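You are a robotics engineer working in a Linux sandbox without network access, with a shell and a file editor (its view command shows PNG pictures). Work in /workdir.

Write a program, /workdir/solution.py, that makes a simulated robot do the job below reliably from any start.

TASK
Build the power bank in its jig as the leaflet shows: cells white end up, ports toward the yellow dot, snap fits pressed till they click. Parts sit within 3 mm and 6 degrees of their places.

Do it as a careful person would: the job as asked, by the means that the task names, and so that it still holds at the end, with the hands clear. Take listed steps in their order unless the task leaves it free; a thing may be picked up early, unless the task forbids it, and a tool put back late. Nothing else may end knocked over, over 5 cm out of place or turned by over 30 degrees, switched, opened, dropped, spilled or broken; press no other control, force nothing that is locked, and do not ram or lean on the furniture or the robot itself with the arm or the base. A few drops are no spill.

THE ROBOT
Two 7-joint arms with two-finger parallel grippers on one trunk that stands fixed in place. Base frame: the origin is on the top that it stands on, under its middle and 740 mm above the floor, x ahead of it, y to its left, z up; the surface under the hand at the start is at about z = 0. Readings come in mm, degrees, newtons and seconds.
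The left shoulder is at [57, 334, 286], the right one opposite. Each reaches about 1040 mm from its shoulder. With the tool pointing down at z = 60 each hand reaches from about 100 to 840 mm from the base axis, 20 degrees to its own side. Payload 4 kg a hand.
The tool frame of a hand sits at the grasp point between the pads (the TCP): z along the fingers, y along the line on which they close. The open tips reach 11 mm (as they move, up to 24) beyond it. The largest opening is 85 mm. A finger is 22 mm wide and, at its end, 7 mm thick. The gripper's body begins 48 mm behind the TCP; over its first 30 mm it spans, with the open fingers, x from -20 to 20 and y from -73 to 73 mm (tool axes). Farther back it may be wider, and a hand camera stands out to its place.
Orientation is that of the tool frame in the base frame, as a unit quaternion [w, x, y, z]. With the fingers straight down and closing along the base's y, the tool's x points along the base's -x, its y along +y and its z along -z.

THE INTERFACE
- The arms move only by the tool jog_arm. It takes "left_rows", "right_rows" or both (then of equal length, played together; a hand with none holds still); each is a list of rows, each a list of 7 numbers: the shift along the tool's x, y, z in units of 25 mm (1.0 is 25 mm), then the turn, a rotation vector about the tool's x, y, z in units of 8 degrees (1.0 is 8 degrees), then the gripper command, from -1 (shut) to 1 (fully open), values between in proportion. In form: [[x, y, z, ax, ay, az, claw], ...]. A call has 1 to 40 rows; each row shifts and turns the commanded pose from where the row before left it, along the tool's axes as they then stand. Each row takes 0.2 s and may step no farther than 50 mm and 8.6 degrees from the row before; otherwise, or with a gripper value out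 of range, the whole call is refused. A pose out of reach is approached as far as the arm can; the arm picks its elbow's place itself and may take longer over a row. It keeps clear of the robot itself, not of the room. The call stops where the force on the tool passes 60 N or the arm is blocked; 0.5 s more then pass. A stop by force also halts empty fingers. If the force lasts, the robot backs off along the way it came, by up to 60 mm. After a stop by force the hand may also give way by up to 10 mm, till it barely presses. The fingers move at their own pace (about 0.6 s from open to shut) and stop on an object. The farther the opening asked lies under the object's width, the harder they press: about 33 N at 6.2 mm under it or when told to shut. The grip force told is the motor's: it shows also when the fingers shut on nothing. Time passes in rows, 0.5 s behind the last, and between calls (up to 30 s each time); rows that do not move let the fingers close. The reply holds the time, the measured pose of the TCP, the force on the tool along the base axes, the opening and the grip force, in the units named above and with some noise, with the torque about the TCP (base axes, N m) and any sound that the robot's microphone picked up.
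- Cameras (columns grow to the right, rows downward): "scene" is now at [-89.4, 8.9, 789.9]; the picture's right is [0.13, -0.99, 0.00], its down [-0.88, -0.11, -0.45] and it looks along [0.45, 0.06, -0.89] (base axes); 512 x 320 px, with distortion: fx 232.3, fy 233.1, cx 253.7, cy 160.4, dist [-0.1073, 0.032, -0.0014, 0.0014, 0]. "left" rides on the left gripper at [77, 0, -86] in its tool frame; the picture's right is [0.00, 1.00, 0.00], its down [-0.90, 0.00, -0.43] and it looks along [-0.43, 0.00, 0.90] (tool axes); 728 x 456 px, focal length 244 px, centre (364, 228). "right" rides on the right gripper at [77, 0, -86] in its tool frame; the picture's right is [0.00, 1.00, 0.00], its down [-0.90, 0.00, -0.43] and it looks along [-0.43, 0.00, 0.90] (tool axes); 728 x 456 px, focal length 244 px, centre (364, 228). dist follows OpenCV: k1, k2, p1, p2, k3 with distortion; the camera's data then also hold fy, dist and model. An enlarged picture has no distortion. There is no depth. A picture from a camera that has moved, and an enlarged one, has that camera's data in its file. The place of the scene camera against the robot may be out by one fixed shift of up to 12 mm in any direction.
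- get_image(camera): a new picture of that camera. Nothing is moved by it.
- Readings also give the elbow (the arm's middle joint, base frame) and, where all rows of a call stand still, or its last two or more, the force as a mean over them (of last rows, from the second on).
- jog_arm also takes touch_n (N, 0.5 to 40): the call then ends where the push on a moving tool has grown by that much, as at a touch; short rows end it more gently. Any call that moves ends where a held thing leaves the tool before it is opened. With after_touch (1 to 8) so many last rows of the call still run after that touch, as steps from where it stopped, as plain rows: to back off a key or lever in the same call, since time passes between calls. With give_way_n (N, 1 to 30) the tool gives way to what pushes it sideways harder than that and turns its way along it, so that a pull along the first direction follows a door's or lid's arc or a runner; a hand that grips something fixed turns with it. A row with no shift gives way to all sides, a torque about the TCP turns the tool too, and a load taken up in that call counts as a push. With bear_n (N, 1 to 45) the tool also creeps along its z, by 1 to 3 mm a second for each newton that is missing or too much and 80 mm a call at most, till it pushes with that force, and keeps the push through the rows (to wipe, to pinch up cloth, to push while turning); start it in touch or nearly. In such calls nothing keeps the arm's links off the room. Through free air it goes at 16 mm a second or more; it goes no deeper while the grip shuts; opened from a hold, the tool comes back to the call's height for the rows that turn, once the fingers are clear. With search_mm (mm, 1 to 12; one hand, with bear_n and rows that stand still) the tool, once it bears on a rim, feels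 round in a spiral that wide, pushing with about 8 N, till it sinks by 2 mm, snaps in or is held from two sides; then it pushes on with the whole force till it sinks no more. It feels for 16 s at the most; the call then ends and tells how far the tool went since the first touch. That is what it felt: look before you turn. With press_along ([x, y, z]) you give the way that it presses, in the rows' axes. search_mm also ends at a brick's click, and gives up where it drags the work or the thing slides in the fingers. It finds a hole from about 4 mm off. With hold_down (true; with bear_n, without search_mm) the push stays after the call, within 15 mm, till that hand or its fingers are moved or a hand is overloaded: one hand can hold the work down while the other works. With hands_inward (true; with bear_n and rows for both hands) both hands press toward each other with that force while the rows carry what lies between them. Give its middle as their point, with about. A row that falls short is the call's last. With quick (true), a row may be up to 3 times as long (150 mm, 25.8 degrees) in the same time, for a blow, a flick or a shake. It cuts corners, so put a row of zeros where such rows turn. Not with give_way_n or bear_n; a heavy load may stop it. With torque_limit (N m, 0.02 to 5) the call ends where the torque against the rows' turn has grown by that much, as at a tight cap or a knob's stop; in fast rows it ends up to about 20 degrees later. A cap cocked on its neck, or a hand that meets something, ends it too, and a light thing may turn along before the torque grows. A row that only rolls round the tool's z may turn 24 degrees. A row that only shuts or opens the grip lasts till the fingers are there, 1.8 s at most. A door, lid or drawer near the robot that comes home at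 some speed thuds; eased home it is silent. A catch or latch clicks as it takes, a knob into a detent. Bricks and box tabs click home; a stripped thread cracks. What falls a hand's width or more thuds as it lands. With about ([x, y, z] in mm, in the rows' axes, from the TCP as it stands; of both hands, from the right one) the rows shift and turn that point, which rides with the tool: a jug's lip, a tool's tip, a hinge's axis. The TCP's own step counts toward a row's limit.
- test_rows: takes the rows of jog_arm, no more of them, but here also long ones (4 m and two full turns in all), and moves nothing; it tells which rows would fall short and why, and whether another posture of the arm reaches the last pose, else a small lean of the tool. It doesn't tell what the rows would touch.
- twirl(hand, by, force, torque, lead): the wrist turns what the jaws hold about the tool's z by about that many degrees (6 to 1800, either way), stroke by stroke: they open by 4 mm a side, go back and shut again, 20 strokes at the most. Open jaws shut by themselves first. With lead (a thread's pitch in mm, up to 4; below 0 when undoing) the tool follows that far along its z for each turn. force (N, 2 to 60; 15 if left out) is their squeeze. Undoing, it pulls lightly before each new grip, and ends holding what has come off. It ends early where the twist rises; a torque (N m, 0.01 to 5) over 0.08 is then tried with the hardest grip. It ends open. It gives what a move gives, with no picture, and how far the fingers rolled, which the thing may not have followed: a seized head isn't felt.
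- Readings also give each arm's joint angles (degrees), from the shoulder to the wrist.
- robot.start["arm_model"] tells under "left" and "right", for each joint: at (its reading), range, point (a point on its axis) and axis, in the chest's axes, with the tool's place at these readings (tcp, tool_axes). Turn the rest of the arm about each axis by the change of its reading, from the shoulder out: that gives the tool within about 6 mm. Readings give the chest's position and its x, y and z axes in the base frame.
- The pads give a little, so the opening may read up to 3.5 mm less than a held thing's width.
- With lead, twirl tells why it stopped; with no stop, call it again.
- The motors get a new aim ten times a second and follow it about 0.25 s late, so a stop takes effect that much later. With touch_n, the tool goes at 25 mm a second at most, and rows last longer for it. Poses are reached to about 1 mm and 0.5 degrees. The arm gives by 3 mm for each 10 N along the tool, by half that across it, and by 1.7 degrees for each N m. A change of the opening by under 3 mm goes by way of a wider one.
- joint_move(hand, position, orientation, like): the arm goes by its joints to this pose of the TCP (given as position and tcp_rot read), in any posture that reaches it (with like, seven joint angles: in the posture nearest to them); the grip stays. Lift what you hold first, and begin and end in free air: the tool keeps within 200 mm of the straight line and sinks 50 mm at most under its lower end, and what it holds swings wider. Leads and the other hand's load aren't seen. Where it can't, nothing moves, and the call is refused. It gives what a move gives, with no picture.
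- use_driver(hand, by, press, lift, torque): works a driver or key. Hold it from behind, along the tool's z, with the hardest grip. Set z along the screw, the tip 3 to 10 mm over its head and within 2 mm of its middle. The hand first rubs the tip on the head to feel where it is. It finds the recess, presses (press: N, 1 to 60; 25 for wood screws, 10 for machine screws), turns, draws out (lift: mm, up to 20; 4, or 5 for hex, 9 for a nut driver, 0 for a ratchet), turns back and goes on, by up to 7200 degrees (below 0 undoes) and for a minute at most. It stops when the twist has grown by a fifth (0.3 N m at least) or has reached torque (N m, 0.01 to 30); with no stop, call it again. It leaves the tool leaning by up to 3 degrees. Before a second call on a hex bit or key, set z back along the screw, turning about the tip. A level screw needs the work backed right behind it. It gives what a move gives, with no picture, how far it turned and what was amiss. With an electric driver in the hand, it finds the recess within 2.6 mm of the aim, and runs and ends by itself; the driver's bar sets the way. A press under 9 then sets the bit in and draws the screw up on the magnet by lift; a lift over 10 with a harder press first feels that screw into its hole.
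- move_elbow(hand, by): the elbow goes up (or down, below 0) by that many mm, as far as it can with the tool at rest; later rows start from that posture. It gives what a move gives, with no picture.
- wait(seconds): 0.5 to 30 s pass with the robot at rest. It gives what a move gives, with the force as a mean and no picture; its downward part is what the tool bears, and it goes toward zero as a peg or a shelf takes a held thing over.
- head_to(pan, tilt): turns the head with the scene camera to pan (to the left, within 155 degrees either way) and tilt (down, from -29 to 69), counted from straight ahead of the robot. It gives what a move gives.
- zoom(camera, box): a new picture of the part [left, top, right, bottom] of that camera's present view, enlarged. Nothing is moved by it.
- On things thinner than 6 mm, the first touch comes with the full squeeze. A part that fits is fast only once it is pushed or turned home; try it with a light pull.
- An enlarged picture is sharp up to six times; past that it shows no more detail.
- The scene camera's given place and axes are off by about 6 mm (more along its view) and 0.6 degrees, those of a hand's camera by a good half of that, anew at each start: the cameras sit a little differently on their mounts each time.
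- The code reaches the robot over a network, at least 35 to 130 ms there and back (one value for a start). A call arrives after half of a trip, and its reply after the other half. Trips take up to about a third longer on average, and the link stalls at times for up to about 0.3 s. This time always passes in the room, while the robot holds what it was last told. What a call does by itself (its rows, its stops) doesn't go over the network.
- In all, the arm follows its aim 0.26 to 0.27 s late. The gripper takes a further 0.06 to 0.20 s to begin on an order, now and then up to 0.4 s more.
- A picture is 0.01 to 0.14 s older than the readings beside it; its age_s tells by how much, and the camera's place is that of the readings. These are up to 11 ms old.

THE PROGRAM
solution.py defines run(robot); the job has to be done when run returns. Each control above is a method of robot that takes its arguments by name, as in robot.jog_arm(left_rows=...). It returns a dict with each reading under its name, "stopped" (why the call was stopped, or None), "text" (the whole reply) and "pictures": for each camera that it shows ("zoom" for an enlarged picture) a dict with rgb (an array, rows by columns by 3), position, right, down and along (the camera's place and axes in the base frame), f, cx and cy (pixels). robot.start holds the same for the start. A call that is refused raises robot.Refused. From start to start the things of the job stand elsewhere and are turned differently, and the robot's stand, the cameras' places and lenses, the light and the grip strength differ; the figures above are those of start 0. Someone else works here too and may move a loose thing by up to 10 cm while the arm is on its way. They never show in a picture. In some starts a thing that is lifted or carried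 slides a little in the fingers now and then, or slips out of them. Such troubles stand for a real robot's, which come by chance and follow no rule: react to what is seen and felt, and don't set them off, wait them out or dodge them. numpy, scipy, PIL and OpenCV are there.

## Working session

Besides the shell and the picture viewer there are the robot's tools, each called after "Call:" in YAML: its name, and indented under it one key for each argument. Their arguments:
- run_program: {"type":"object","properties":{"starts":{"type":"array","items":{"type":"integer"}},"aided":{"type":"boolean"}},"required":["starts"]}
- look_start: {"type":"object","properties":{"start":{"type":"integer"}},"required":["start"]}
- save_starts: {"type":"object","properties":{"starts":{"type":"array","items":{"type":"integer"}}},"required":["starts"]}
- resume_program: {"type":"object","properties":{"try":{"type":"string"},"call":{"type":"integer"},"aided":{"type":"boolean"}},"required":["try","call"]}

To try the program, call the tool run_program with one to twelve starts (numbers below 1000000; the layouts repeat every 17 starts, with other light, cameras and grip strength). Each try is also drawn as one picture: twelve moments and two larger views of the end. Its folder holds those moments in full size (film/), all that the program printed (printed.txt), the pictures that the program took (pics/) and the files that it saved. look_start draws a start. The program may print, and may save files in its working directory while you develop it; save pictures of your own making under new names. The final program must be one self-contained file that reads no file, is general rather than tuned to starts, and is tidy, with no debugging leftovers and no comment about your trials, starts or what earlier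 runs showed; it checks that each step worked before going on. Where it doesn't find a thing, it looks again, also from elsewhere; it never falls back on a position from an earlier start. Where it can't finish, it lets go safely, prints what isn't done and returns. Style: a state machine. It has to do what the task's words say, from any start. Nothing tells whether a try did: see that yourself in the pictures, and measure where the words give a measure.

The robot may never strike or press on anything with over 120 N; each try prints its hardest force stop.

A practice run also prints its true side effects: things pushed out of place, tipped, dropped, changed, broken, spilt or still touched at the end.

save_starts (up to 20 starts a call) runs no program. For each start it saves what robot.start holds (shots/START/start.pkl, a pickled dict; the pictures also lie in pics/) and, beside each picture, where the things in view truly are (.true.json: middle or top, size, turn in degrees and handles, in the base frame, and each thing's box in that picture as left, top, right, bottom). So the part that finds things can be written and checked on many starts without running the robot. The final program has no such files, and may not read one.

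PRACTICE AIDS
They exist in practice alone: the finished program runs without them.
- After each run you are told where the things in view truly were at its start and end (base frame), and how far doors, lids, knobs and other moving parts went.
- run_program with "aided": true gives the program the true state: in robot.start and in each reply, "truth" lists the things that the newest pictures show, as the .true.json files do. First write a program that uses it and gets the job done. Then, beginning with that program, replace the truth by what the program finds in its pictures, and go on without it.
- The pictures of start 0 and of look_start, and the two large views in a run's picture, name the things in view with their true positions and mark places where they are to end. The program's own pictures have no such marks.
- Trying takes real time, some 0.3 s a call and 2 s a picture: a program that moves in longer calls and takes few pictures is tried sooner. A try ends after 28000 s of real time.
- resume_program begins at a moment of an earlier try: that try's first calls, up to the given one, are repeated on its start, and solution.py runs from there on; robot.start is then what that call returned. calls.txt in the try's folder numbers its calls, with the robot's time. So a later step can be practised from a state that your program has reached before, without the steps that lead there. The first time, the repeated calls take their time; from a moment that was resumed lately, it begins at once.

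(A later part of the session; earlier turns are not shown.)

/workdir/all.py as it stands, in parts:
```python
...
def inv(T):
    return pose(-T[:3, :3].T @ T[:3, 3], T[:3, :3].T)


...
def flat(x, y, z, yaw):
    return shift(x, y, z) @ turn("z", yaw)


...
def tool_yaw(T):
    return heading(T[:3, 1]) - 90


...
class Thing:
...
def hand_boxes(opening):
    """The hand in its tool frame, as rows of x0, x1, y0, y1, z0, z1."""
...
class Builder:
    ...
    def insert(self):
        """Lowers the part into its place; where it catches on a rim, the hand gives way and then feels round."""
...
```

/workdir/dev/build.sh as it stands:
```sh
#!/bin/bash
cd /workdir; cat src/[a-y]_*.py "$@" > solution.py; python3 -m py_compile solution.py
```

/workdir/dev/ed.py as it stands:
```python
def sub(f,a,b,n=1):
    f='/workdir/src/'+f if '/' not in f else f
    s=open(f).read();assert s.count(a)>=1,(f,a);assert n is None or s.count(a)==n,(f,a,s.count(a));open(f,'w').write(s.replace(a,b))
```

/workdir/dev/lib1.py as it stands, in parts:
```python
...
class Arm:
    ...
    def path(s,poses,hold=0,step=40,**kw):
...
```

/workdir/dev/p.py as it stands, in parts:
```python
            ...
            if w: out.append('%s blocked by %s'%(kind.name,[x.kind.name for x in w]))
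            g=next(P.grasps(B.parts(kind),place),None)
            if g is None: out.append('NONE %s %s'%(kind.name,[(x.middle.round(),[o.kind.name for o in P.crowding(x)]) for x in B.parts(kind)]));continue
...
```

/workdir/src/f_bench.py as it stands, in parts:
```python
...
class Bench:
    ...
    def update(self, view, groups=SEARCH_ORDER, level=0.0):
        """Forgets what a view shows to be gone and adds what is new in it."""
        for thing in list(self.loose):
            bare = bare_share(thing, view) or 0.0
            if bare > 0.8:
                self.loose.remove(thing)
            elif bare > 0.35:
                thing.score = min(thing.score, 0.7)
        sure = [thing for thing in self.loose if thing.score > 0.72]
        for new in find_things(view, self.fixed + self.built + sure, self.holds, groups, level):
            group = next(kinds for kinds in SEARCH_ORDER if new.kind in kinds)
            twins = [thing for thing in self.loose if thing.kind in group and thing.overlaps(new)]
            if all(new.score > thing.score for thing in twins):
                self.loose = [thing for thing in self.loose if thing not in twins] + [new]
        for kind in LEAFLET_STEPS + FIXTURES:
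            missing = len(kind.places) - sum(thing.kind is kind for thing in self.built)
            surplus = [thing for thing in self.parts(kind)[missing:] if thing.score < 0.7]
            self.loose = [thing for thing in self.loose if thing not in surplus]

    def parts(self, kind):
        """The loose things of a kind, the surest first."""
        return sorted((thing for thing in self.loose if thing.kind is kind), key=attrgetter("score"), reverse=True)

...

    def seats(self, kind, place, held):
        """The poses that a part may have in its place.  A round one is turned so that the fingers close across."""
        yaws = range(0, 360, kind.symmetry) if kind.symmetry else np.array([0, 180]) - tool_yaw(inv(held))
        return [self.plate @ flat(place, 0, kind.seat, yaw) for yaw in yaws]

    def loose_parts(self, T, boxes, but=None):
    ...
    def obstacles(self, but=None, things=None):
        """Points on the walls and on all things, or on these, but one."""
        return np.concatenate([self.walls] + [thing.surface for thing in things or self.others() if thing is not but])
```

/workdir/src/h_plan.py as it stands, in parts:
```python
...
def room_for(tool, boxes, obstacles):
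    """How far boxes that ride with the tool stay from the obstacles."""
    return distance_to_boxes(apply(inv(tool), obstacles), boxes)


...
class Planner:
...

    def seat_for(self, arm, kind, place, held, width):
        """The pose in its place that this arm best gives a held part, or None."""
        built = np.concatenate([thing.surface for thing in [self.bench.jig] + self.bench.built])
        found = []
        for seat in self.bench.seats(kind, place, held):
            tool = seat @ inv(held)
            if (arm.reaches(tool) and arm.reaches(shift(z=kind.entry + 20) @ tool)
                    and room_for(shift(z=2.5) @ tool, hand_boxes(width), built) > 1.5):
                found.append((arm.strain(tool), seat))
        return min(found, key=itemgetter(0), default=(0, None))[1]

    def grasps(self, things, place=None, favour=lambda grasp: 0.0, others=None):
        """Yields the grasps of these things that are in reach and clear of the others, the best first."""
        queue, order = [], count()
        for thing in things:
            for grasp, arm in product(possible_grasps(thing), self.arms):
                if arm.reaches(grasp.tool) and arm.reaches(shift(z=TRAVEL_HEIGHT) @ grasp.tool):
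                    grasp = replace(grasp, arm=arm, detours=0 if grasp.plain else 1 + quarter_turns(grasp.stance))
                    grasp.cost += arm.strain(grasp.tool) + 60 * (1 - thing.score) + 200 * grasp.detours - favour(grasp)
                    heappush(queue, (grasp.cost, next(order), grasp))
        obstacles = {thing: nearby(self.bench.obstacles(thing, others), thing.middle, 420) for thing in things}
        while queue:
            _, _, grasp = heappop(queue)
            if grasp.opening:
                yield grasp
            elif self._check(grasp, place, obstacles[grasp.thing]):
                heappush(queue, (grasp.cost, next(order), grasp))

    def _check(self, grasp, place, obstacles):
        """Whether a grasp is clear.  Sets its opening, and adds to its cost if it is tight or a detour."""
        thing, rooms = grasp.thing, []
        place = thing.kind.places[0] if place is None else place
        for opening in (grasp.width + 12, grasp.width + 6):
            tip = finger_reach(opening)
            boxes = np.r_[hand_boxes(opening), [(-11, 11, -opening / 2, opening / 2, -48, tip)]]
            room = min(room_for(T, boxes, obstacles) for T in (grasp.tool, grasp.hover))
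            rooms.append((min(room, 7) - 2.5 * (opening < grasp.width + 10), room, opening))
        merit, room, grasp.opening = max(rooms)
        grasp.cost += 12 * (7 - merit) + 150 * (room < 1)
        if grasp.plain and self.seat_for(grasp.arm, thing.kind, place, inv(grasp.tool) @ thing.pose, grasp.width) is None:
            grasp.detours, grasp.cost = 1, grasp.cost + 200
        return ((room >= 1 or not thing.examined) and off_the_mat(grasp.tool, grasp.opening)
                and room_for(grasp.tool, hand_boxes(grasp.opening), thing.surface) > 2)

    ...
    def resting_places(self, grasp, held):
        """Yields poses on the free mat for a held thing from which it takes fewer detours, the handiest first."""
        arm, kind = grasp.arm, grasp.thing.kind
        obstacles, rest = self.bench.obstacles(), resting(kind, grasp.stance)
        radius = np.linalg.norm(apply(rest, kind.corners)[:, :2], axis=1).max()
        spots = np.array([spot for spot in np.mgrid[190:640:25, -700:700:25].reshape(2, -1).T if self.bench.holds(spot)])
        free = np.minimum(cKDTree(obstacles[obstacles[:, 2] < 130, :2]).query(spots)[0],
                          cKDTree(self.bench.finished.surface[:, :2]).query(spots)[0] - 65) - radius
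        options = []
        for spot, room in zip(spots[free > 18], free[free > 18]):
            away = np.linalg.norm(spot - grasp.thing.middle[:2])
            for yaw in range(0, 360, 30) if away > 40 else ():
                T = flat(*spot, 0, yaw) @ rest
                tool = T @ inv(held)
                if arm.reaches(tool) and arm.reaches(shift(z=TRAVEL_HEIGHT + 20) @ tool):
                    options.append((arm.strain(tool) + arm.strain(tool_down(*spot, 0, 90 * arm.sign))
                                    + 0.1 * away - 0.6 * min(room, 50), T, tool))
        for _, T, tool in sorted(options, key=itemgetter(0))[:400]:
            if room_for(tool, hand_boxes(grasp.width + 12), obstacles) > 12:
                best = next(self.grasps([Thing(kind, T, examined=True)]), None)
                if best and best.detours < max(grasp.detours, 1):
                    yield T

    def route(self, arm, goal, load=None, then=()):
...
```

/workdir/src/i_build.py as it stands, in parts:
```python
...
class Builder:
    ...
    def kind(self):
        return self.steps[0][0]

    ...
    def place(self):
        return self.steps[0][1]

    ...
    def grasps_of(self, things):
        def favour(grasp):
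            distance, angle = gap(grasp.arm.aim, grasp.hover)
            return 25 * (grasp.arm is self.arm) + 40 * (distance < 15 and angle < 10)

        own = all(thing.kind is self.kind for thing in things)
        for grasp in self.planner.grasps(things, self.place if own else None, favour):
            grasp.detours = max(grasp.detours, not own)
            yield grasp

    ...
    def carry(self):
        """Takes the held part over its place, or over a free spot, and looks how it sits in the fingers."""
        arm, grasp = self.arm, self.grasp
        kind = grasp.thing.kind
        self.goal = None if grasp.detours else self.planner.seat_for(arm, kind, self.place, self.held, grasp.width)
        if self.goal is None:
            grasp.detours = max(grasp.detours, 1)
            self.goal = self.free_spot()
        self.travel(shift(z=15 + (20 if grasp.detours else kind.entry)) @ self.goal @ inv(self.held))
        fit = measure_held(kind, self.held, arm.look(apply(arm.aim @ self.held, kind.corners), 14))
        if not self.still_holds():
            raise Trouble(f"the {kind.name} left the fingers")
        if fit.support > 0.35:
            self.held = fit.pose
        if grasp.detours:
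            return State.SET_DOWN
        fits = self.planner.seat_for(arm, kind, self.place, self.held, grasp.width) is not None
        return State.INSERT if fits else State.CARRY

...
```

```bash
cd /workdir; cat src/d_fit.py src/e_find.py
```

```text
# ------------------------------------------------------------------ fitting shapes to edges

def visible_edges(kind, T, view, cover=()):
    """The edges of a thing at pose T that a view shows; cover lists (prisms, pose) in the way."""
    eye = apply(inv(T), view.eye)
    points, directions = map(np.concatenate, zip(*[p.edges(eye) for p in kind.prisms]))
    seen = view.inside(view.project(apply(T, points)), 4)
    for solid in kind.solids:
        seen &= ~solid.hides(points, eye, -0.35)
    for prisms, place, margin in [(view.hand, view.tool, 0.7), *[(p, at, 0.3) for p, at in cover]]:
        back = inv(place)
        local, local_eye = apply(back @ T, points), apply(back, view.eye)
        for solid in prisms:
            seen &= ~solid.hides(local, local_eye, margin)
    return points[seen], directions[seen]


def edge_pixels(points, directions, T, view):
    """Pixel places of edge points, the edges' normals in the picture, and mm per pixel."""
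    world = apply(T, points)
    pixels = view.project(world)
    along = view.project(apply(T, points + 0.1 * directions)) - pixels
    along /= np.linalg.norm(along, axis=1, keepdims=True) + 1e-9
    return pixels, np.c_[-along[:, 1], along[:, 0]], view.pixel_size(world)


def find_edges(view, pixels, normals, scale, reach):
    """The way along each normal to the likeliest edge (pixels), and that edge's strength."""
    span = max(reach / np.median(scale), 1.0)
    steps = np.arange(-int(4 * span) - 3, int(4 * span) + 4) * 0.5
    line = pixels[:, None] + steps[:, None] * normals[:, None]
    aside = np.c_[normals[:, 1], -normals[:, 0]][:, None] * 1.5
    tone = view.tone(0.8)
    profile = (sample(tone, line - aside) + sample(tone, line) + sample(tone, line + aside)) / 3
    slope = np.linalg.norm(profile[:, 2:] - profile[:, :-2], axis=2)
    left, here, right = slope[:, :-2], slope[:, 1:-1], slope[:, 2:]
    steps = steps[2:-2]
    merit = np.sqrt(here) * (here >= left) * (here > right) * np.exp(-0.5 * (steps / span) ** 2)
    best = np.arange(len(pixels)), merit.argmax(1)
    curve = np.minimum(left[best] - 2 * here[best] + right[best], -1e-6)
    offset = steps[best[1]] + np.clip(0.25 * (left[best] - right[best]) / curve, -0.25, 0.25)
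    return offset, here[best] * (merit[best] > 0)


def edge_weights(strength):
    return np.clip(strength / 0.3 - 0.15, 0, 1)


@dataclass
class Fit:
    pose: np.ndarray
    support: float      # share of the expected edges that were found in their places
    count: int          # number of edge points in view


def fit_edges(kind, T, views, freedom, frame=None, cover=(), reaches=(2.0, 1.4, 1.0, 0.7, 0.5, 0.4)):
    """Refines the pose T.  freedom holds how far it may shift and turn about each axis of frame."""
    if frame is None:
        frame = pose(apply(T, kind.middle), turn("z", heading(T[:3, 0]))[:3, :3])
    freedom = np.asarray(freedom, float)
    free = np.flatnonzero(freedom)
    local, step = inv(frame) @ T, np.zeros(6)
    support, count = 0.0, 0
    for reach in reaches:
        now = frame @ twist(step) @ local
        nudged = [frame @ twist(step + 0.05 * np.eye(6)[k]) @ local for k in free]
        rows, misses, weights, slack = [], [], [], []
        for view in views:
            points, directions = visible_edges(kind, now, view, cover)
            if len(points) < 4:
                continue
            pixels, normals, scale = edge_pixels(points, directions, now, view)
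            offset, strength = find_edges(view, pixels, normals, scale, reach)
            rows.append(np.stack([((view.project(apply(N, points)) - pixels) * normals).sum(1) * scale / 0.05
                                  for N in nudged], 1))
            misses.append(offset * scale)
            weights.append(edge_weights(strength))
            slack.append(np.maximum(0.45, 0.8 * scale))
        if not rows:
            return Fit(T, 0.0, 0)
        J, miss, weight, slack = map(np.concatenate, (rows, misses, weights, slack))
        prior = 0.5 / freedom[free] ** 2
        change = np.zeros(len(free))
        for _ in range(5):
            w = weight / (1 + ((miss - J @ change) / np.maximum(0.5 * reach, 0.5 * slack)) ** 2) ** 2
            change = np.linalg.solve(J.T @ (J * w[:, None]) + np.diag(prior), J.T @ (w * miss) - prior * step[free])
        step[free] += change
        support = float(np.mean(np.minimum(2 * weight, 1) * (abs(miss - J @ change) < slack)))
        count = len(miss)
    return Fit(frame @ twist(step) @ local, support, count)


def scan_edges(kind, poses, view, blur, cover=()):
    """How well the picture's edges bear out each of many poses near the first."""
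    points, directions = visible_edges(kind, poses[0], view, cover)
    if len(points) < 4:
        return np.zeros(len(poses))
    _, normals, scale = edge_pixels(points, directions, poses[0], view)
    sigma = max(round(blur / np.median(scale), 1), 0.8)
    tone = view.tone(sigma)
    pixels = view.project(np.einsum("kij,nj->kni", poses[:, :3, :3], points) + poses[:, None, :3, 3])
    step = sample(tone, pixels + sigma * normals) - sample(tone, pixels - sigma * normals)
    return np.tanh(np.linalg.norm(step, axis=2) / 1.2).mean(1)


def calibrate(views, jig, cover=()):
    """Finds the jig's pose and each camera's error on its mount from views of the jig by hand."""
    sides = list(views)
    unknown = np.zeros(3 + 6 * len(sides))
    seen = []
    for side in sides:
        for view in views[side]:
            seen.append((sides.index(side), view, fit_jig(view, jig, cover)))
    seen = [(k, view, fit.pose) for k, view, fit in seen if fit.support > 0.4]
    marks = np.array([(x, y, PLATE_TOP) for x in (-80, 0, 80) for y in (-28, 28)], float)
    targets = [view.project(apply(T, marks)) for _, view, T in seen]

    def misses(values):
        T = jig @ flat(values[0], values[1], 0, values[2])
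        out = [values[3:] * np.tile([0.01] * 3 + [0.1] * 3, len(sides))]
        for (k, view, _), target in zip(seen, targets):
            view.remount(values[3 + 6 * k:9 + 6 * k])
            world = apply(T, marks)
            out.append(((view.project(world) - target) * view.pixel_size(world)[:, None]).ravel())
        return np.concatenate(out)

    result = least_squares(misses, unknown, loss="soft_l1", f_scale=0.3)
    values = result.x
    misses(values)
    errors = {side: values[3 + 6 * k:9 + 6 * k] for k, side in enumerate(sides)}
    used = min(sum(k == i for k, _, _ in seen) for i in range(len(sides)))
    return jig @ flat(values[0], values[1], 0, values[2]), errors, used, float(np.sqrt(np.mean(result.fun ** 2)))


def fit_jig(view, jig, cover=()):
    """The jig's pose as one view of an uncalibrated camera shows it."""
    for xy, z, yaw, blur in ((around(18, 2), [0], [0], 1.8), (around(3, 1), around(8, 4), around(2, 1), 0.8)):
        poses = spread(jig, list(product(xy, xy, z, [0], [0], yaw)), jig)
        jig = poses[scan_edges(JIG, poses, view, blur, cover).argmax()]
    return fit_edges(JIG, jig, [view], (9, 9, 9, 1, 1, 3), cover=cover)


# ------------------------------------------------------------------ finding things by outline

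def resting(kind, tilt, level=0.0):
    """The pose of a thing turned by tilt that lies on a level, its middle over the origin."""
    T = tilt @ shift(*-kind.middle)
    return shift(z=level - apply(T, kind.corners)[:, 2].min()) @ T


def reversed_pose(kind, T):
    """The thing turned half round about the vertical through its middle."""
    middle = shift(*apply(T, kind.middle))
    return middle @ turn("z", 180) @ inv(middle) @ T


class Evidence:
    """How each pixel of a view speaks for or against a kind of thing.

    A score is 1 where the whole outline has the kind's colours and nothing around it has.
    """
    UNSEEN = 0.4

    def __init__(self, kind, view, taken):
        self.kind, self.view = kind, view
        mask, ground = view.mask(*kind.colours) & ~taken, view.mask(*GROUND) & ~view.hand_mask
        holes, _ = ndimage.label(~mask)
        areas = np.bincount(holes.ravel())
        bare = np.bincount(holes.ravel(), ground.ravel()) > 0.5 * areas
        small = areas * view.pixel_size(view.on_level(view.size / 2, 0)) ** 2 < 450
        self.own = (mask | (small & (~bare | kind.long))[holes]) & ~view.hand_mask
        blurred_rim = (cv2.dilate(self.own.astype(np.uint8), np.ones((3, 3))) > 0) & ~view.mask("mat")
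        merit = np.select([self.own, blurred_rim, ground, taken], [1, 0.7, -0.2 if kind.glossy else -1, self.UNSEEN])
        self.merit = merit.astype(np.float32) - self.UNSEEN

    def _window(self, near, radius, size):
        """The part of the picture around a pixel, no finer than the kind needs."""
        kind = self.kind
        zoom = min(2.0, size / (1.6 if kind.size.max() > 40 else 0.55))
        reach = radius + 0.65 * np.linalg.norm(kind.size) / size + 8 / zoom
        corner, side = np.floor(near - reach), int(2 * reach * zoom) + 2
        warp = np.float32(np.c_[zoom * np.eye(2), (0.5 - corner) * zoom - 0.5])
        return corner, zoom, [cv2.warpAffine(image.astype(np.float32), warp, (side, side))
                              for image in (self.merit, self.own)]

    def match(self, rest, near, radius):
        """The score and pose of the best place near a pixel for a thing that lies like rest."""
        kind, view, height = self.kind, self.view, apply(rest, self.kind.middle)[2]
        size = max(float(view.pixel_size(view.on_level(near, height))), 0.02)
        corner, zoom, (merit, own) = self._window(near, radius, size)
        rim = int(np.clip(4 * zoom / size, 3, 6))
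        spill = 0.8 if kind.size.max() > 40 else 1.3

        def place(yaw, pixel, radius):
            x, y, _ = view.on_level(pixel, height)
            polygons = [(p - pixel) * zoom for p in view.outlines(kind.solids, flat(x, y, 0, yaw) @ rest)]
            anchor = np.ceil(-np.concatenate(polygons).min(0).clip(max=0)) + rim + 1
            shape = (np.concatenate(polygons).max(0).clip(min=0) + anchor + rim + 2).astype(int)
            low, high = ((pixel - corner + way * radius) * zoom + way + 0.5 for way in (-1, 1))
            low, high = np.clip([low, high + 1], 0, len(own)).astype(int)
            if shape.max() > 2 * len(own) or (high <= low).any():
                return -1.0, yaw, pixel
            fine = paint(np.zeros(4 * shape[::-1], np.uint8), [4 * (p + anchor + 0.5) for p in polygons])
            body = cv2.resize(fine.astype(np.float32), tuple(shape), interpolation=cv2.INTER_AREA)
            ring = cv2.dilate(body, np.ones((2 * rim + 1,) * 2)) - cv2.dilate(body, np.ones((3, 3)))
            options = dict(anchor=tuple(anchor.astype(int)), borderType=cv2.BORDER_CONSTANT)
            score = (cv2.filter2D(merit, -1, body / body.sum(), **options)
                     - cv2.filter2D(own, -1, spill * ring / ring.sum(), **options))
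            _, value, _, at = cv2.minMaxLoc(score[low[1]:high[1], low[0]:high[0]])
            return value + self.UNSEEN, yaw, (low + at + 0.5) / zoom + corner

        round_on_top = not kind.symmetry and abs(rest[2, 2]) > 0.9
        step = 7.5 if kind.size.max() > 40 else 20
        yaws = [0] if round_on_top else np.arange(0, 360 if kind is STOPPER else 180, step)
        _, yaw, pixel = max((place(yaw, near, radius) for yaw in yaws), key=itemgetter(0))
        yaws = [0] if round_on_top else yaw + step * np.linspace(-0.8, 0.8, 9)
        score, yaw, pixel = max((place(yaw, pixel, 8 / size) for yaw in yaws), key=itemgetter(0))
        x, y, _ = view.on_level(pixel, height)
        return score, flat(x, y, 0, yaw) @ rest

    def rate(self, thing):
        """The score of a thing just where it is."""
        body = self.view.covered(thing.kind.solids, thing.pose)
        ring = self.view.covered(thing.kind.solids, thing.pose, 2 + 2 / self.view.scale_at(thing.middle)) & ~body
        return self.UNSEEN + self.merit[body].mean() - self.own[ring].mean() if body.any() and ring.any() else 0.0


def best_thing(kinds, view, taken, near, radius, level):
    """The likeliest thing of these kinds near a pixel.  Upright is tried first."""
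    evidence, found = {kind: Evidence(kind, view, taken) for kind in kinds}, []
    for tumbled in (False, True):
        for kind in kinds:
            for tilt in kind.tumbled if tumbled else (UPRIGHT,):
                score, T = evidence[kind].match(resting(kind, tilt, level), near, radius)
                for T in (T, reversed_pose(kind, T))[:1 + bool(kind.spots)]:
                    found.append(Thing(kind, T, score * (0.6 + 0.4 * spot_share(kind, T, view)) - 0.08 * tumbled))
        best = max(found, key=attrgetter("score"))
        if best.score > 0.68:
            break
    return best


def spot_share(kind, T, view):
    """The share of a thing's telltale spots that have their colours; a half if none can be seen."""
    if not kind.spots:
        return 1.0
    if apply(inv(T), view.eye)[2] < kind.size[2] + 10:
        return 0.5
    patch = np.array([(0, 0, 0), (1, 1, 0), (1, -1, 0), (-1, 1, 0), (-1, -1, 0)])
    seen, right = np.sum([view.shows(apply(T, spot[:3] + patch), spot[3]) for spot in kind.spots], (0, 2))
    return right / seen if seen else 0.5


def patches(mask, view, height, areas, allowed=None):
    """The patches of a mask within a range of areas, largest first, each with its middle and radius."""
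    _, index, stats, _ = cv2.connectedComponentsWithStats(mask.astype(np.uint8))
    found = []
    for k in 1 + np.argsort(-stats[1:, 4])[:200]:
        left, top, width, tall, area = stats[k]
        middle = np.array([left + width / 2, top + tall / 2])
        place = view.on_level(middle, height)
        if areas[0] < area * view.pixel_size(place) ** 2 < areas[1] and (allowed is None or allowed(place)):
            found.append((index == k, middle, max(width, tall) / 2))
    return found


def claim(thing, view):
    """The pixels that a thing accounts for.  Other things may lie on the jig and the fixtures."""
    kind, scale = thing.kind, view.scale_at(thing.middle)
    if view.pixel_size(thing.corners).max() <= 0:
        return np.zeros_like(view.hand_mask)
    inside = view.covered(kind.solids, thing.pose, min(2 / scale + 1, 30))
    if kind is LEAFLET:
        margin = view.covered(kind.solids, thing.pose, min(10 / scale, 40))
        return view.covered(kind.solids, thing.pose) | margin & view.mask(*PALE, "black")
    if kind is JIG:
        return inside & view.mask("slate") | view.covered(kind.prisms[1:], thing.pose, min(5 / scale, 40))
    if kind in FIXTURES:
        return inside & (cv2.dilate(view.mask(*kind.colours).astype(np.uint8), np.ones((5, 5))) > 0)
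    return inside


def claims(things, view):
    return np.logical_or.reduce([view.hand_mask] + [claim(thing, view) for thing in things])


def find_things(view, known, allowed, groups=SEARCH_ORDER, level=0.0):
    """The things that a view shows at allowed places besides the known ones, taken to lie on that level."""
    taken, found = claims(known, view), []
    thin = np.ones((int(np.clip(2.5 / view.scale_at(view.on_level(view.size / 2, level)), 2, 12)),) * 2, np.uint8)
    for kinds in groups:
        kind = kinds[0]
        short, medium, long = np.sort(kind.size)
        areas = (0.15 * long * short, (9 if long > 40 else 3.5) * long * medium)
        height = level + kind.middle[2]
        seeds = cv2.morphologyEx((view.mask(*kind.colours) & ~taken).astype(np.uint8), cv2.MORPH_OPEN, thin)
        queue = patches(seeds, view, height, areas, allowed)[:12]
        while queue:
            patch, middle, radius = queue.pop(0)
            if (patch & ~taken).sum() < 0.3 * patch.sum():
                continue
            thing = best_thing(kinds, view, taken, middle, radius, level)
            pixels = claim(thing, view)
            if thing.score > 0.5 and (pixels & patch & ~taken).sum() > 0.15 * patch.sum():
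                found.append(thing)
                taken |= pixels
                if kind in (CELL, REFLECTOR):
                    queue += patches(patch & ~taken, view, height, areas, allowed)
    return found


def bare_share(thing, view):
    """The share of a thing's outline where the view shows the bare ground; None if it is not in view."""
    if view.shows(thing.surface[::3], ())[0].mean() < 0.35:
        return None
    inside = view.covered(thing.kind.solids, thing.pose) & ~view.hand_mask
    return (inside & view.mask(*GROUND)).sum() / max(inside.sum(), 1)


def find_jig(view):
    """The jig's rough pose in a view as a thing, or None."""
    evidence = Evidence(JIG, view, ~view.mask(*JIG.colours, *GROUND, "black") | view.hand_mask)
    x, y, z, colours = JIG.spots[0]
    near_dot = [(x + dx, y + dy, z) for dx, dy in product(around(6, 2), repeat=2)]
    found = []
    for _, middle, radius in patches(view.mask("slate") & ~view.hand_mask, view, 10, (1500, 20000),
                                     lambda place: np.linalg.norm(place) < 900)[:5]:
        score, T = evidence.match(UPRIGHT, middle, 1.5 * radius)
        for T in (T, reversed_pose(JIG, T)):
            if score > 0.7 and view.shows(apply(T, near_dot), colours)[1].mean() > 0.1:
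                found.append(Thing(JIG, T, score))
    return max(found, key=attrgetter("score"), default=None)


def find_leaflet(views, jig):
    """The leaflet that stands behind the jig, by the pale margin along its foot and sides."""
    easel = LEAFLET.solids[0]
    along, heights = np.linspace(-0.47, 0.47, 16) * easel.width, np.linspace(10, 110, 8)

    def border(inset):
        foot = [(easel.lean * inset, y, inset) if inset > 0 else (inset, y, 0) for y in along]
        return np.array(foot + [(easel.lean * z, side * (easel.width / 2 - inset), z)
                                for z in heights for side in (1, -1)])

    best, score = shift(*jig[:2, 3] + (180, 0)), 0.0
    for steps in ((around(100, 5), around(150, 10), around(8, 2)), (around(6, 2), around(10, 2), around(2, 0.5))):
        poses = spread(best, [(x, y, 0, 0, 0, yaw) for x, y, yaw in product(*steps)], best)
        seen, right = 20.0, 0.0
        for points, colours in ((border(5), PALE), (border(-6), GROUND)):
            world = np.einsum("kij,nj->kni", poses[:, :3, :3], points) + poses[:, None, :3, 3]
            for view in views:
                counts = np.sum(view.shows(world, colours), 2)
                seen, right = seen + counts[0], right + counts[1]
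        best, score = poses[(right / seen).argmax()], (right / seen).max()
    return Thing(LEAFLET, best, score)


# ------------------------------------------------------------------ measuring from close by

def measure(thing, views, others):
    """The thing with its pose as views from two places show it."""
    kind, view = thing.kind, views[-1]
    near = [other for other in others if other.kind not in (LEAFLET, PILLAR) and thing.distance_to(other) < 80]
    cover = [(other.kind.solids, other.pose) for other in near if other.top > thing.top + 3 or kind is CELL]
    propped = any(thing.distance_to(other) < 3 for other in near)
    evidence = Evidence(kind, view, claims([other for other in near if other.score > 0.7], view))

    def fitted(guess):
        fit = fit_resting(kind, guess, views, cover, propped)
        found = Thing(kind, fit.pose, examined=True)
        spots = max(spot_share(kind, fit.pose, view) for view in views)
        found.score = (fit.support + evidence.rate(found)) / 2 * (0.5 + 0.5 * spots)
        return found

    found = [fitted(thing.pose)]
    for tilt in (UPRIGHT, *kind.tumbled):
        _, T = evidence.match(resting(kind, tilt, thing.level), view.project(thing.middle),
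                              10 / view.scale_at(thing.middle))
        two_ways = kind.symmetry == 360 or not kind.long and abs(T[2, 2]) < 0.9
        found += [fitted(T) for T in (T, reversed_pose(kind, T))[:1 + two_ways]]
        best = max(found, key=lambda thing: thing.score + 0.05 * thing.upright)
        if best.upright and best.score > (0.8 if kind is STOPPER else 0.65):
            break
    return best


def fit_resting(kind, T, views, cover, propped):
    """Fits a thing that lies on the mat or, if another is near enough to prop it, higher up or aslant."""
    def heights(T):
        return apply(T, kind.corners)[:, 2]

    spin = 4 if kind.symmetry or abs(T[2, 2]) < 0.9 else 0
    frame = flat(*apply(T, kind.middle), heading(T[:3, 0]))
    sight = apply(inv(frame), views[-1].eye)
    rises = [rise for rise in around(24, 1.5) if heights(T).min() + rise > -3]
    steps = [(*(sight * rise / sight[2] + (along, 0, 0)), 0, pitch, 0) for rise, along, pitch
             in product(rises, around(4 * kind.long, 2), around(12 * kind.long, 2))]
    poses = spread(T, steps, frame)
    merit = sum(scan_edges(kind, poses, view, 0.7, cover) for view in views)
    aloft = fit_edges(kind, poses[merit.argmax()], views, (3, 3, 3, 4 * kind.long, 4 * kind.long, spin), cover=cover)

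    up = np.round(T[2, :3]) if abs(T[2, :3]).max() > 0.9 else T[2, :3]
    tilt = Rotation.align_vectors([0, 0, 1], T[:3, :3] @ up)[0].as_rotvec(degrees=True)
    level = spread(T, [(0, 0, 0, *tilt)], shift(*frame[:3, 3]))[0]
    level = spread(level, [(*sight * -heights(level).min() / sight[2], 0, 0, 0)], frame)[0]
    on_mat = fit_edges(kind, level, views, (3, 3, 0, 0, 0, spin), cover=cover)
    raised = heights(aloft.pose).mean() - heights(on_mat.pose).mean() > 1.5
    return aloft if raised and aloft.support > on_mat.support + (0 if propped else 0.25) else on_mat


def measure_held(kind, held, view):
    """The fit of a thing between the fingers, in which it may have slid or swung; its pose is the tool's frame."""
    pads = view.tool @ shift(z=16)
    freedom = (1.5, 0.5, 1.5, 0, 2, 0.5 if kind.symmetry else 0)
    best = fit_edges(kind, view.tool @ held, [view], freedom, pads)
    steps = [(x, 0, z, 0, pitch, 0) for x, z, pitch in product(around(8, 1), around(12, 1), around(15, 2.5))]
    poses = spread(view.tool @ held, steps, pads)
    merit = scan_edges(kind, poses, view, 0.6)
    for k in np.argsort(-merit)[:12:4]:
        slid = fit_edges(kind, poses[k], [view], freedom, pads)
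        if slid.support > best.support + 0.08:
            best = slid
    return Fit(inv(view.tool) @ best.pose, best.support, best.count)
```

```bash
cd /workdir; cat > /tmp/pp.py <<'E'
import faulthandler,sys,runpy
faulthandler.dump_traceback_later(25,exit=True)
sys.path.insert(0,'/workdir/dev');sys.argv=['p']+sys.argv[1:]
runpy.run_path('/workdir/dev/p.py')
E
timeout 60 python3 -u /tmp/pp.py 0 1 2 2>&1 | tail -40
```

```text
== 0 3.5s
   charge board [ 175. -254.    6.] left det 1 lean -15 cost 259 -> [ 215. -325.] 0.6s
== 1 6.2s
   EARLY dust stopper [329.   9.   7.] lean -0 cost 113 -> [240. 175.]
   bottom cap blocked by ['cell']
Timeout (0:00:25)!
Thread 0x00007f04e5f09780 (most recent call first):
  File "/workdir/all.py", line 24 in pose
  File "/workdir/all.py", line 32 in shift
  File "/workdir/all.py", line 1370 in grasps
  File "/workdir/dev/p.py", line 17 in <module>
  File "<frozen runpy>", line 88 in _run_code
  File "<frozen runpy>", line 98 in _run_module_code
  File "<frozen runpy>", line 294 in run_path
  File "/tmp/pp.py", line 4 in <module>
```

```bash
cd /workdir; sed -i 's/later(25/later(100/' /tmp/pp.py; timeout 120 python3 -u /tmp/pp.py 2 3 4 5 2>&1 | tail -40
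```

```text
Timeout (0:01:40)!
Thread 0x00007f9ac96ac780 (most recent call first):
  File "/workdir/all.py", line 960 in distance_to_boxes
  File "/workdir/all.py", line 1333 in room_for
  File "/workdir/all.py", line 1389 in <genexpr>
  File "/workdir/all.py", line 1389 in _check
  File "/workdir/all.py", line 1379 in grasps
  File "/workdir/all.py", line 1433 in resting_places
  File "/workdir/dev/p.py", line 24 in <module>
  File "<frozen runpy>", line 88 in _run_code
  File "<frozen runpy>", line 98 in _run_module_code
  File "<frozen runpy>", line 294 in run_path
  File "/tmp/pp.py", line 4 in <module>
```

```bash
cd /workdir; python3 - <<'E'
import sys;sys.path.insert(0,'/workdir/dev')
from ed import sub
sub('f_bench.py','''    def seats(self, kind, place, held):
        """The poses that a part may have in its place.  A round one is turned so that the fingers close across."""
        yaws = range(0, 360, kind.symmetry) if kind.symmetry else np.array([0, 180]) - tool_yaw(inv(held))
        return [self.plate @ flat(place, 0, kind.seat, yaw) for yaw in yaws]
''','''    def open_places(self, kind):
        """The places along the jig that still lack a part of a kind."""
        return kind.places[sum(thing.kind is kind for thing in self.built):]

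    def seats(self, kind, held):
        """The poses that a part may have in the next place.  A round one is turned so that the fingers close across."""
        yaws = range(0, 360, kind.symmetry) if kind.symmetry else np.array([0, 180]) - tool_yaw(inv(held))
        return [self.plate @ flat(place, 0, kind.seat, yaw) for place in self.open_places(kind)[:1] for yaw in yaws]
''')
sub('f_bench.py','''            missing = len(kind.places) - sum(thing.kind is kind for thing in self.built)
            surplus = [thing for thing in self.parts(kind)[missing:] if thing.score < 0.7]
''','''            surplus = [thing for thing in self.parts(kind)[len(self.open_places(kind)):] if thing.score < 0.7]
''')
sub('h_plan.py','def seat_for(self, arm, kind, place, held, width):','def seat_for(self, arm, kind, held, width):')
sub('h_plan.py','self.bench.seats(kind, place, held)','self.bench.seats(kind, held)')
sub('h_plan.py','def grasps(self, things, place=None, favour','def grasps(self, things, favour')
sub('h_plan.py','self._check(grasp, place, obstacles[grasp.thing])','self._check(grasp, obstacles[grasp.thing])')
sub('h_plan.py','def _check(self, grasp, place, obstacles):','def _check(self, grasp, obstacles):')
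sub('h_plan.py','''        place = thing.kind.places[0] if place is None else place
''','')
sub('h_plan.py','self.seat_for(grasp.arm, thing.kind, place, inv','self.seat_for(grasp.arm, thing.kind, inv')
sub('h_plan.py','''        for _, T, tool in sorted(options, key=itemgetter(0))[:400]:
            if room_for(tool, hand_boxes(grasp.width + 12), obstacles) > 12:
                best = next(self.grasps([Thing(kind, T, examined=True)]), None)
                if best and best.detours < max(grasp.detours, 1):
                    yield T
''','''        clear = (T for _, T, tool in sorted(options, key=itemgetter(0))
                 if room_for(tool, hand_boxes(grasp.width + 12), obstacles) > 12)
        for T in islice(clear, 60):
            best = next(self.grasps([Thing(kind, T, examined=True)]), None)
            if best and best.detours < max(grasp.detours, 1):
                yield T
''')
sub('i_build.py','self.planner.grasps(things, self.place if own else None, favour)','self.planner.grasps(things, favour)')
sub('i_build.py','seat_for(arm, kind, self.place, self.held','seat_for(arm, kind, self.held',2)
sub('/workdir/dev/p.py','P.grasps(B.parts(kind),place)','P.grasps(B.parts(kind))')
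E
sed -i 's/later(100/later(400/' /tmp/pp.py; timeout 420 python3 -u /tmp/pp.py 2>&1 | tail -90
```

```text
== 0 5.1s
   charge board [ 175. -254.    6.] left det 1 lean -15 cost 259 -> [ 215. -325.] 0.8s
== 1 8.3s
   EARLY dust stopper [329.   9.   7.] lean -0 cost 113 -> [240. 175.]
   bottom cap blocked by ['cell']
== 2 13.4s
   EARLY dust stopper [381.  13.   7.] lean -0 cost 304 -> [440.  25.]
   cell [152. 344.  33.] right det 1 lean 30 cost 281 -> [190. 275.] 1.1s
   red cell holder [236. 423.   9.] left det 1 lean -30 cost 270 -> [340. 525.] 0.7s
   NONE charge board [(array([ 314., -181.,    6.]), ['sleeve'])]
   dust stopper [ 208. -107.    7.] left det 0 lean -0 cost 112
== 3 13.4s
   NONE dust stopper [(array([375.,  25.,   7.]), [])]
== 4 7.6s
   dust stopper [ 563. -313.    7.] right det 1 lean 15 cost 265 -> [ 540. -350.] 1.2s
== 5 7.6s
   charge board [109.  54.   6.] right det 1 lean -30 cost 283 -> [190. 100.] 0.8s
== 6 6.0s
   EARLY dust stopper [ 338. -162.    7.] lean -0 cost 123 -> [ 240. -125.]
== 7 22.2s
   EARLY button [ 382. -190.    4.] lean -0 cost 65 -> [ 540. -400.]
   torch reflector [ 105. -271.    6.] left det 1 lean -30 cost 291 -> [ 190. -100.] 1.9s
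== 8 56.7s
   bottom cap blocked by ['sleeve']
   cell [296. 327.  33.] right det 1 lean 15 cost 265 -> [240. 200.] 1.2s
   NONE torch lens [(array([422.,  22.,   4.]), [])]
   dust stopper [ 301. -345.    7.] left det 1 lean 15 cost 272 -> [ 190. -150.] 1.4s
== 9 2.4s
== 10 9.0s
   EARLY dust stopper [ 329. -193.    7.] lean -0 cost 123 -> [ 240. -125.]
   charge board [ 356. -353.    6.] right det 1 lean 30 cost 346 -> [ 490. -625.] 1.0s
== 11 6.3s
   top cap [ 170. -454.    5.] right det 1 lean -30 cost 275 -> [ 415. -475.] 1.1s
   dust stopper [ 270. -450.    7.] right det 1 lean 45 cost 322 -> [ 515. -475.] 1.4s
== 13 11.7s
   EARLY dust stopper [431. 109.   7.] lean -0 cost 313 -> [490.   0.]
   EARLY dust stopper [309.  60.   7.] lean -0 cost 17 -> [265. 100.]
   cell [275. 351.  33.] right det 1 lean 15 cost 263 -> [240. 200.] 0.9s
   cell [207. 376.  33.] right det 1 lean 15 cost 265 -> [215. 200.] 0.9s
   torch reflector [ 504. -135.    7.] right det 2 lean -0 cost 423 -> [ 544. -221.] 1.1s
== 14 7.7s
   button [ 188. -478.    4.] right det 1 lean -15 cost 266 -> [ 365. -600.] 1.7s
   dust stopper [173. -35.   8.] left det 2 lean -0 cost 437 -> [ 214. -132.] 1.2s
== 15 8.3s
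   EARLY dust stopper [405. 160.   7.] lean -0 cost 67 -> [540. 325.]
   bottom cap [97. 51.  7.] right det 1 lean -0 cost 241 -> [190. 175.] 0.6s
   cell [652. 289.  33.] left det 0 lean -0 cost 129
== 16 2.3s
   bottom cap blocked by ['cell']
```

```bash
cd /workdir; dev/build.sh dev/log.py; ls runs | tail -5
```

```text
014_start32
014_start33
015_start23
016_start23
017_start23
```

Call:
run_program:
  starts: [34,43]
  aided: true

```text
start 34: the program ran to its end; ended at 1179 s after 661 calls; force stops 0; side effects: none; picture: runs/018_start34/film.png
truly, at the start (base frame, mm): purple cell middle [404.0, 247.0, 33.0], turned -111.0 degrees; purple cell middle [404.0, 328.0, 33.0], turned -48.0 degrees; purple cell middle [460.0, 272.0, 37.0], turned 16.0 degrees; purple cell middle [460.0, 239.0, 37.0], turned 69.0 degrees; purple cell middle [460.0, 206.0, 37.0], turned 122.0 degrees; purple cell middle [450.0, -8.0, 33.0], turned -141.0 degrees; red cell holder middle [523.0, 441.0, 9.0], turned -44.0 degrees; white bottom cap middle [138.0, 230.0, 7.0], turned -8.0 degrees; black cell holder middle [236.0, 77.0, 13.0], turned 146.0 degrees; charge board middle [175.0, -253.0, 7.0], turned -16.0 degrees; torch reflector middle [441.0, 110.0, 6.0], turned 176.0 degrees; teal sleeve middle [461.0, -252.0, 46.0], turned -103.0 degrees; white top cap middle [184.0, -63.0, 5.0], turned -120.0 degrees; orange button middle [309.0, -360.0, 5.0], turned 168.0 degrees; yellow torch lens middle [387.0, -353.0, 5.0], turned 113.0 degrees; dust stopper middle [383.0, -251.0, 7.0], turned -73.0 degrees
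truly, at the end (base frame, mm): purple cell middle [301.0, 96.0, 20.0], turned -95.0 degrees; purple cell middle [307.0, 136.0, 20.0], turned -94.0 degrees; purple cell middle [313.0, 177.0, 20.0], turned -105.0 degrees; purple cell middle [310.0, 157.0, 20.0], turned 120.0 degrees; purple cell middle [304.0, 116.0, 20.0], turned 71.0 degrees; purple cell middle [298.0, 75.0, 20.0], turned -95.0 degrees; red cell holder middle [274.0, 130.0, 16.0], turned -98.0 degrees; white bottom cap middle [380.0, 30.0, 19.0], turned 90.0 degrees; black cell holder middle [334.0, 122.0, 24.0], turned 82.0 degrees; torch reflector middle [256.0, 93.0, 15.0], turned 82.0 degrees; teal sleeve middle [302.0, 127.0, 20.0], turned -98.0 degrees; white top cap middle [254.0, 134.0, 14.0], turned -98.0 degrees; orange button middle [309.0, -360.0, 5.0], turned 168.0 degrees; dust stopper middle [482.0, -120.0, 7.0], turned -180.0 degrees; jaw block middle [190.0, 667.0, 9.0], turned -84.0 degrees
CHOOSE: the right arm fell short by 12 mm and 1 degrees
INSERT: the cell stops 19.7 mm short of its seat
INSERT: the cell stops 20.3 mm short of its seat
INSERT: the cell stops 22.5 mm short of its seat
INSERT: the cell stops 22.1 mm short of its seat
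INSERT: the cell stops 2.7 mm short of its seat
INSERT: the cell stops 20.7 mm short of its seat
PRESS: stopped in row 5 (right hand): the arm was blocked; the commanded pose is now the measured one
EXAMINE: the right arm fell short by 18 mm and 2 degrees
the right arm fell short by 16 mm and 2 degrees
The top cap is not where it was seen.
SEARCH: stopped in row 21 (right hand): the arm was blocked (upper arm on something outside); the commanded pose is now the measured one
The top cap is not where it was seen.
The top cap is not where it was seen.
The top cap is not where it was seen.
The top cap is not where it was seen.
The top cap is not where it was seen.
The top cap is not where it was seen.
The top cap is not where it was seen.
WITHDRAW: there is no clear way
Not built in: top cap, torch lens, button, dust stopper, dust stopper.

start 43: the program ran to its end; ended at 3816 s after 1078 calls; force stops 0; side effects: none; picture: runs/018_start43/film.png
truly, at the start (base frame, mm): purple cell middle [520.0, 515.0, 33.0], turned 120.0 degrees; purple cell middle [401.0, 495.0, 33.0], turned -109.0 degrees; purple cell middle [323.0, 362.0, 33.0], turned 62.0 degrees; purple cell middle [460.0, 439.0, 37.0], turned 69.0 degrees; purple cell middle [320.0, 276.0, 33.0], turned -1.0 degrees; purple cell middle [311.0, 203.0, 33.0], turned 140.0 degrees; red cell holder middle [294.0, 602.0, 9.0], turned 134.0 degrees; white bottom cap middle [251.0, 373.0, 7.0], turned -109.0 degrees; black cell holder middle [456.0, 223.0, 13.0], turned -70.0 degrees; charge board middle [288.0, -178.0, 7.0], turned 80.0 degrees; torch reflector middle [333.0, -47.0, 6.0], turned -100.0 degrees; teal sleeve middle [430.0, 79.0, 46.0], turned -11.0 degrees; white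 top cap middle [169.0, 165.0, 5.0], turned -113.0 degrees; yellow torch lens middle [276.0, -89.0, 5.0], turned -136.0 degrees; dust stopper middle [461.0, 24.0, 7.0], turned -137.0 degrees; dust stopper middle [252.0, 199.0, 7.0], turned 26.0 degrees
truly, at the end (base frame, mm): purple cell middle [380.0, 220.0, 61.0], turned 28.0 degrees; purple cell middle [380.0, 240.0, 61.0], turned 162.0 degrees; purple cell middle [380.0, 281.0, 61.0], turned -8.0 degrees; purple cell middle [380.0, 261.0, 61.0], turned -25.0 degrees; purple cell middle [380.0, 199.0, 61.0], turned 1.0 degrees; purple cell middle [380.0, 178.0, 61.0], turned 141.0 degrees; red cell holder middle [380.0, 230.0, 93.0], turned 90.0 degrees; white bottom cap middle [380.0, 230.0, 20.0], turned -90.0 degrees; black cell holder middle [380.0, 230.0, 36.0], turned -90.0 degrees; teal sleeve middle [380.0, 230.0, 66.0], turned 90.0 degrees; white top cap middle [380.0, 230.0, 114.0], turned -90.0 degrees; orange button middle [53.0, -1.0, 5.0], turned 126.0 degrees; dust stopper middle [252.0, 199.0, 7.0], turned 26.0 degrees; jaw block middle [190.0, 867.0, 9.0], turned -84.0 degrees
CHOOSE: the right arm fell short by 20 mm and 1 degrees
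CHOOSE: the right arm fell short by 12 mm and 1 degrees
The dust stopper is not where it was seen.
The dust stopper is not where it was seen.
INSERT: the cell stops 18.6 mm short of its seat
CHOOSE: the right arm fell short by 12 mm and 1 degrees
CHOOSE: the right arm fell short by 15 mm and 1 degrees
The button is not where it was seen.
Not built in: button, dust stopper, dust stopper.
```

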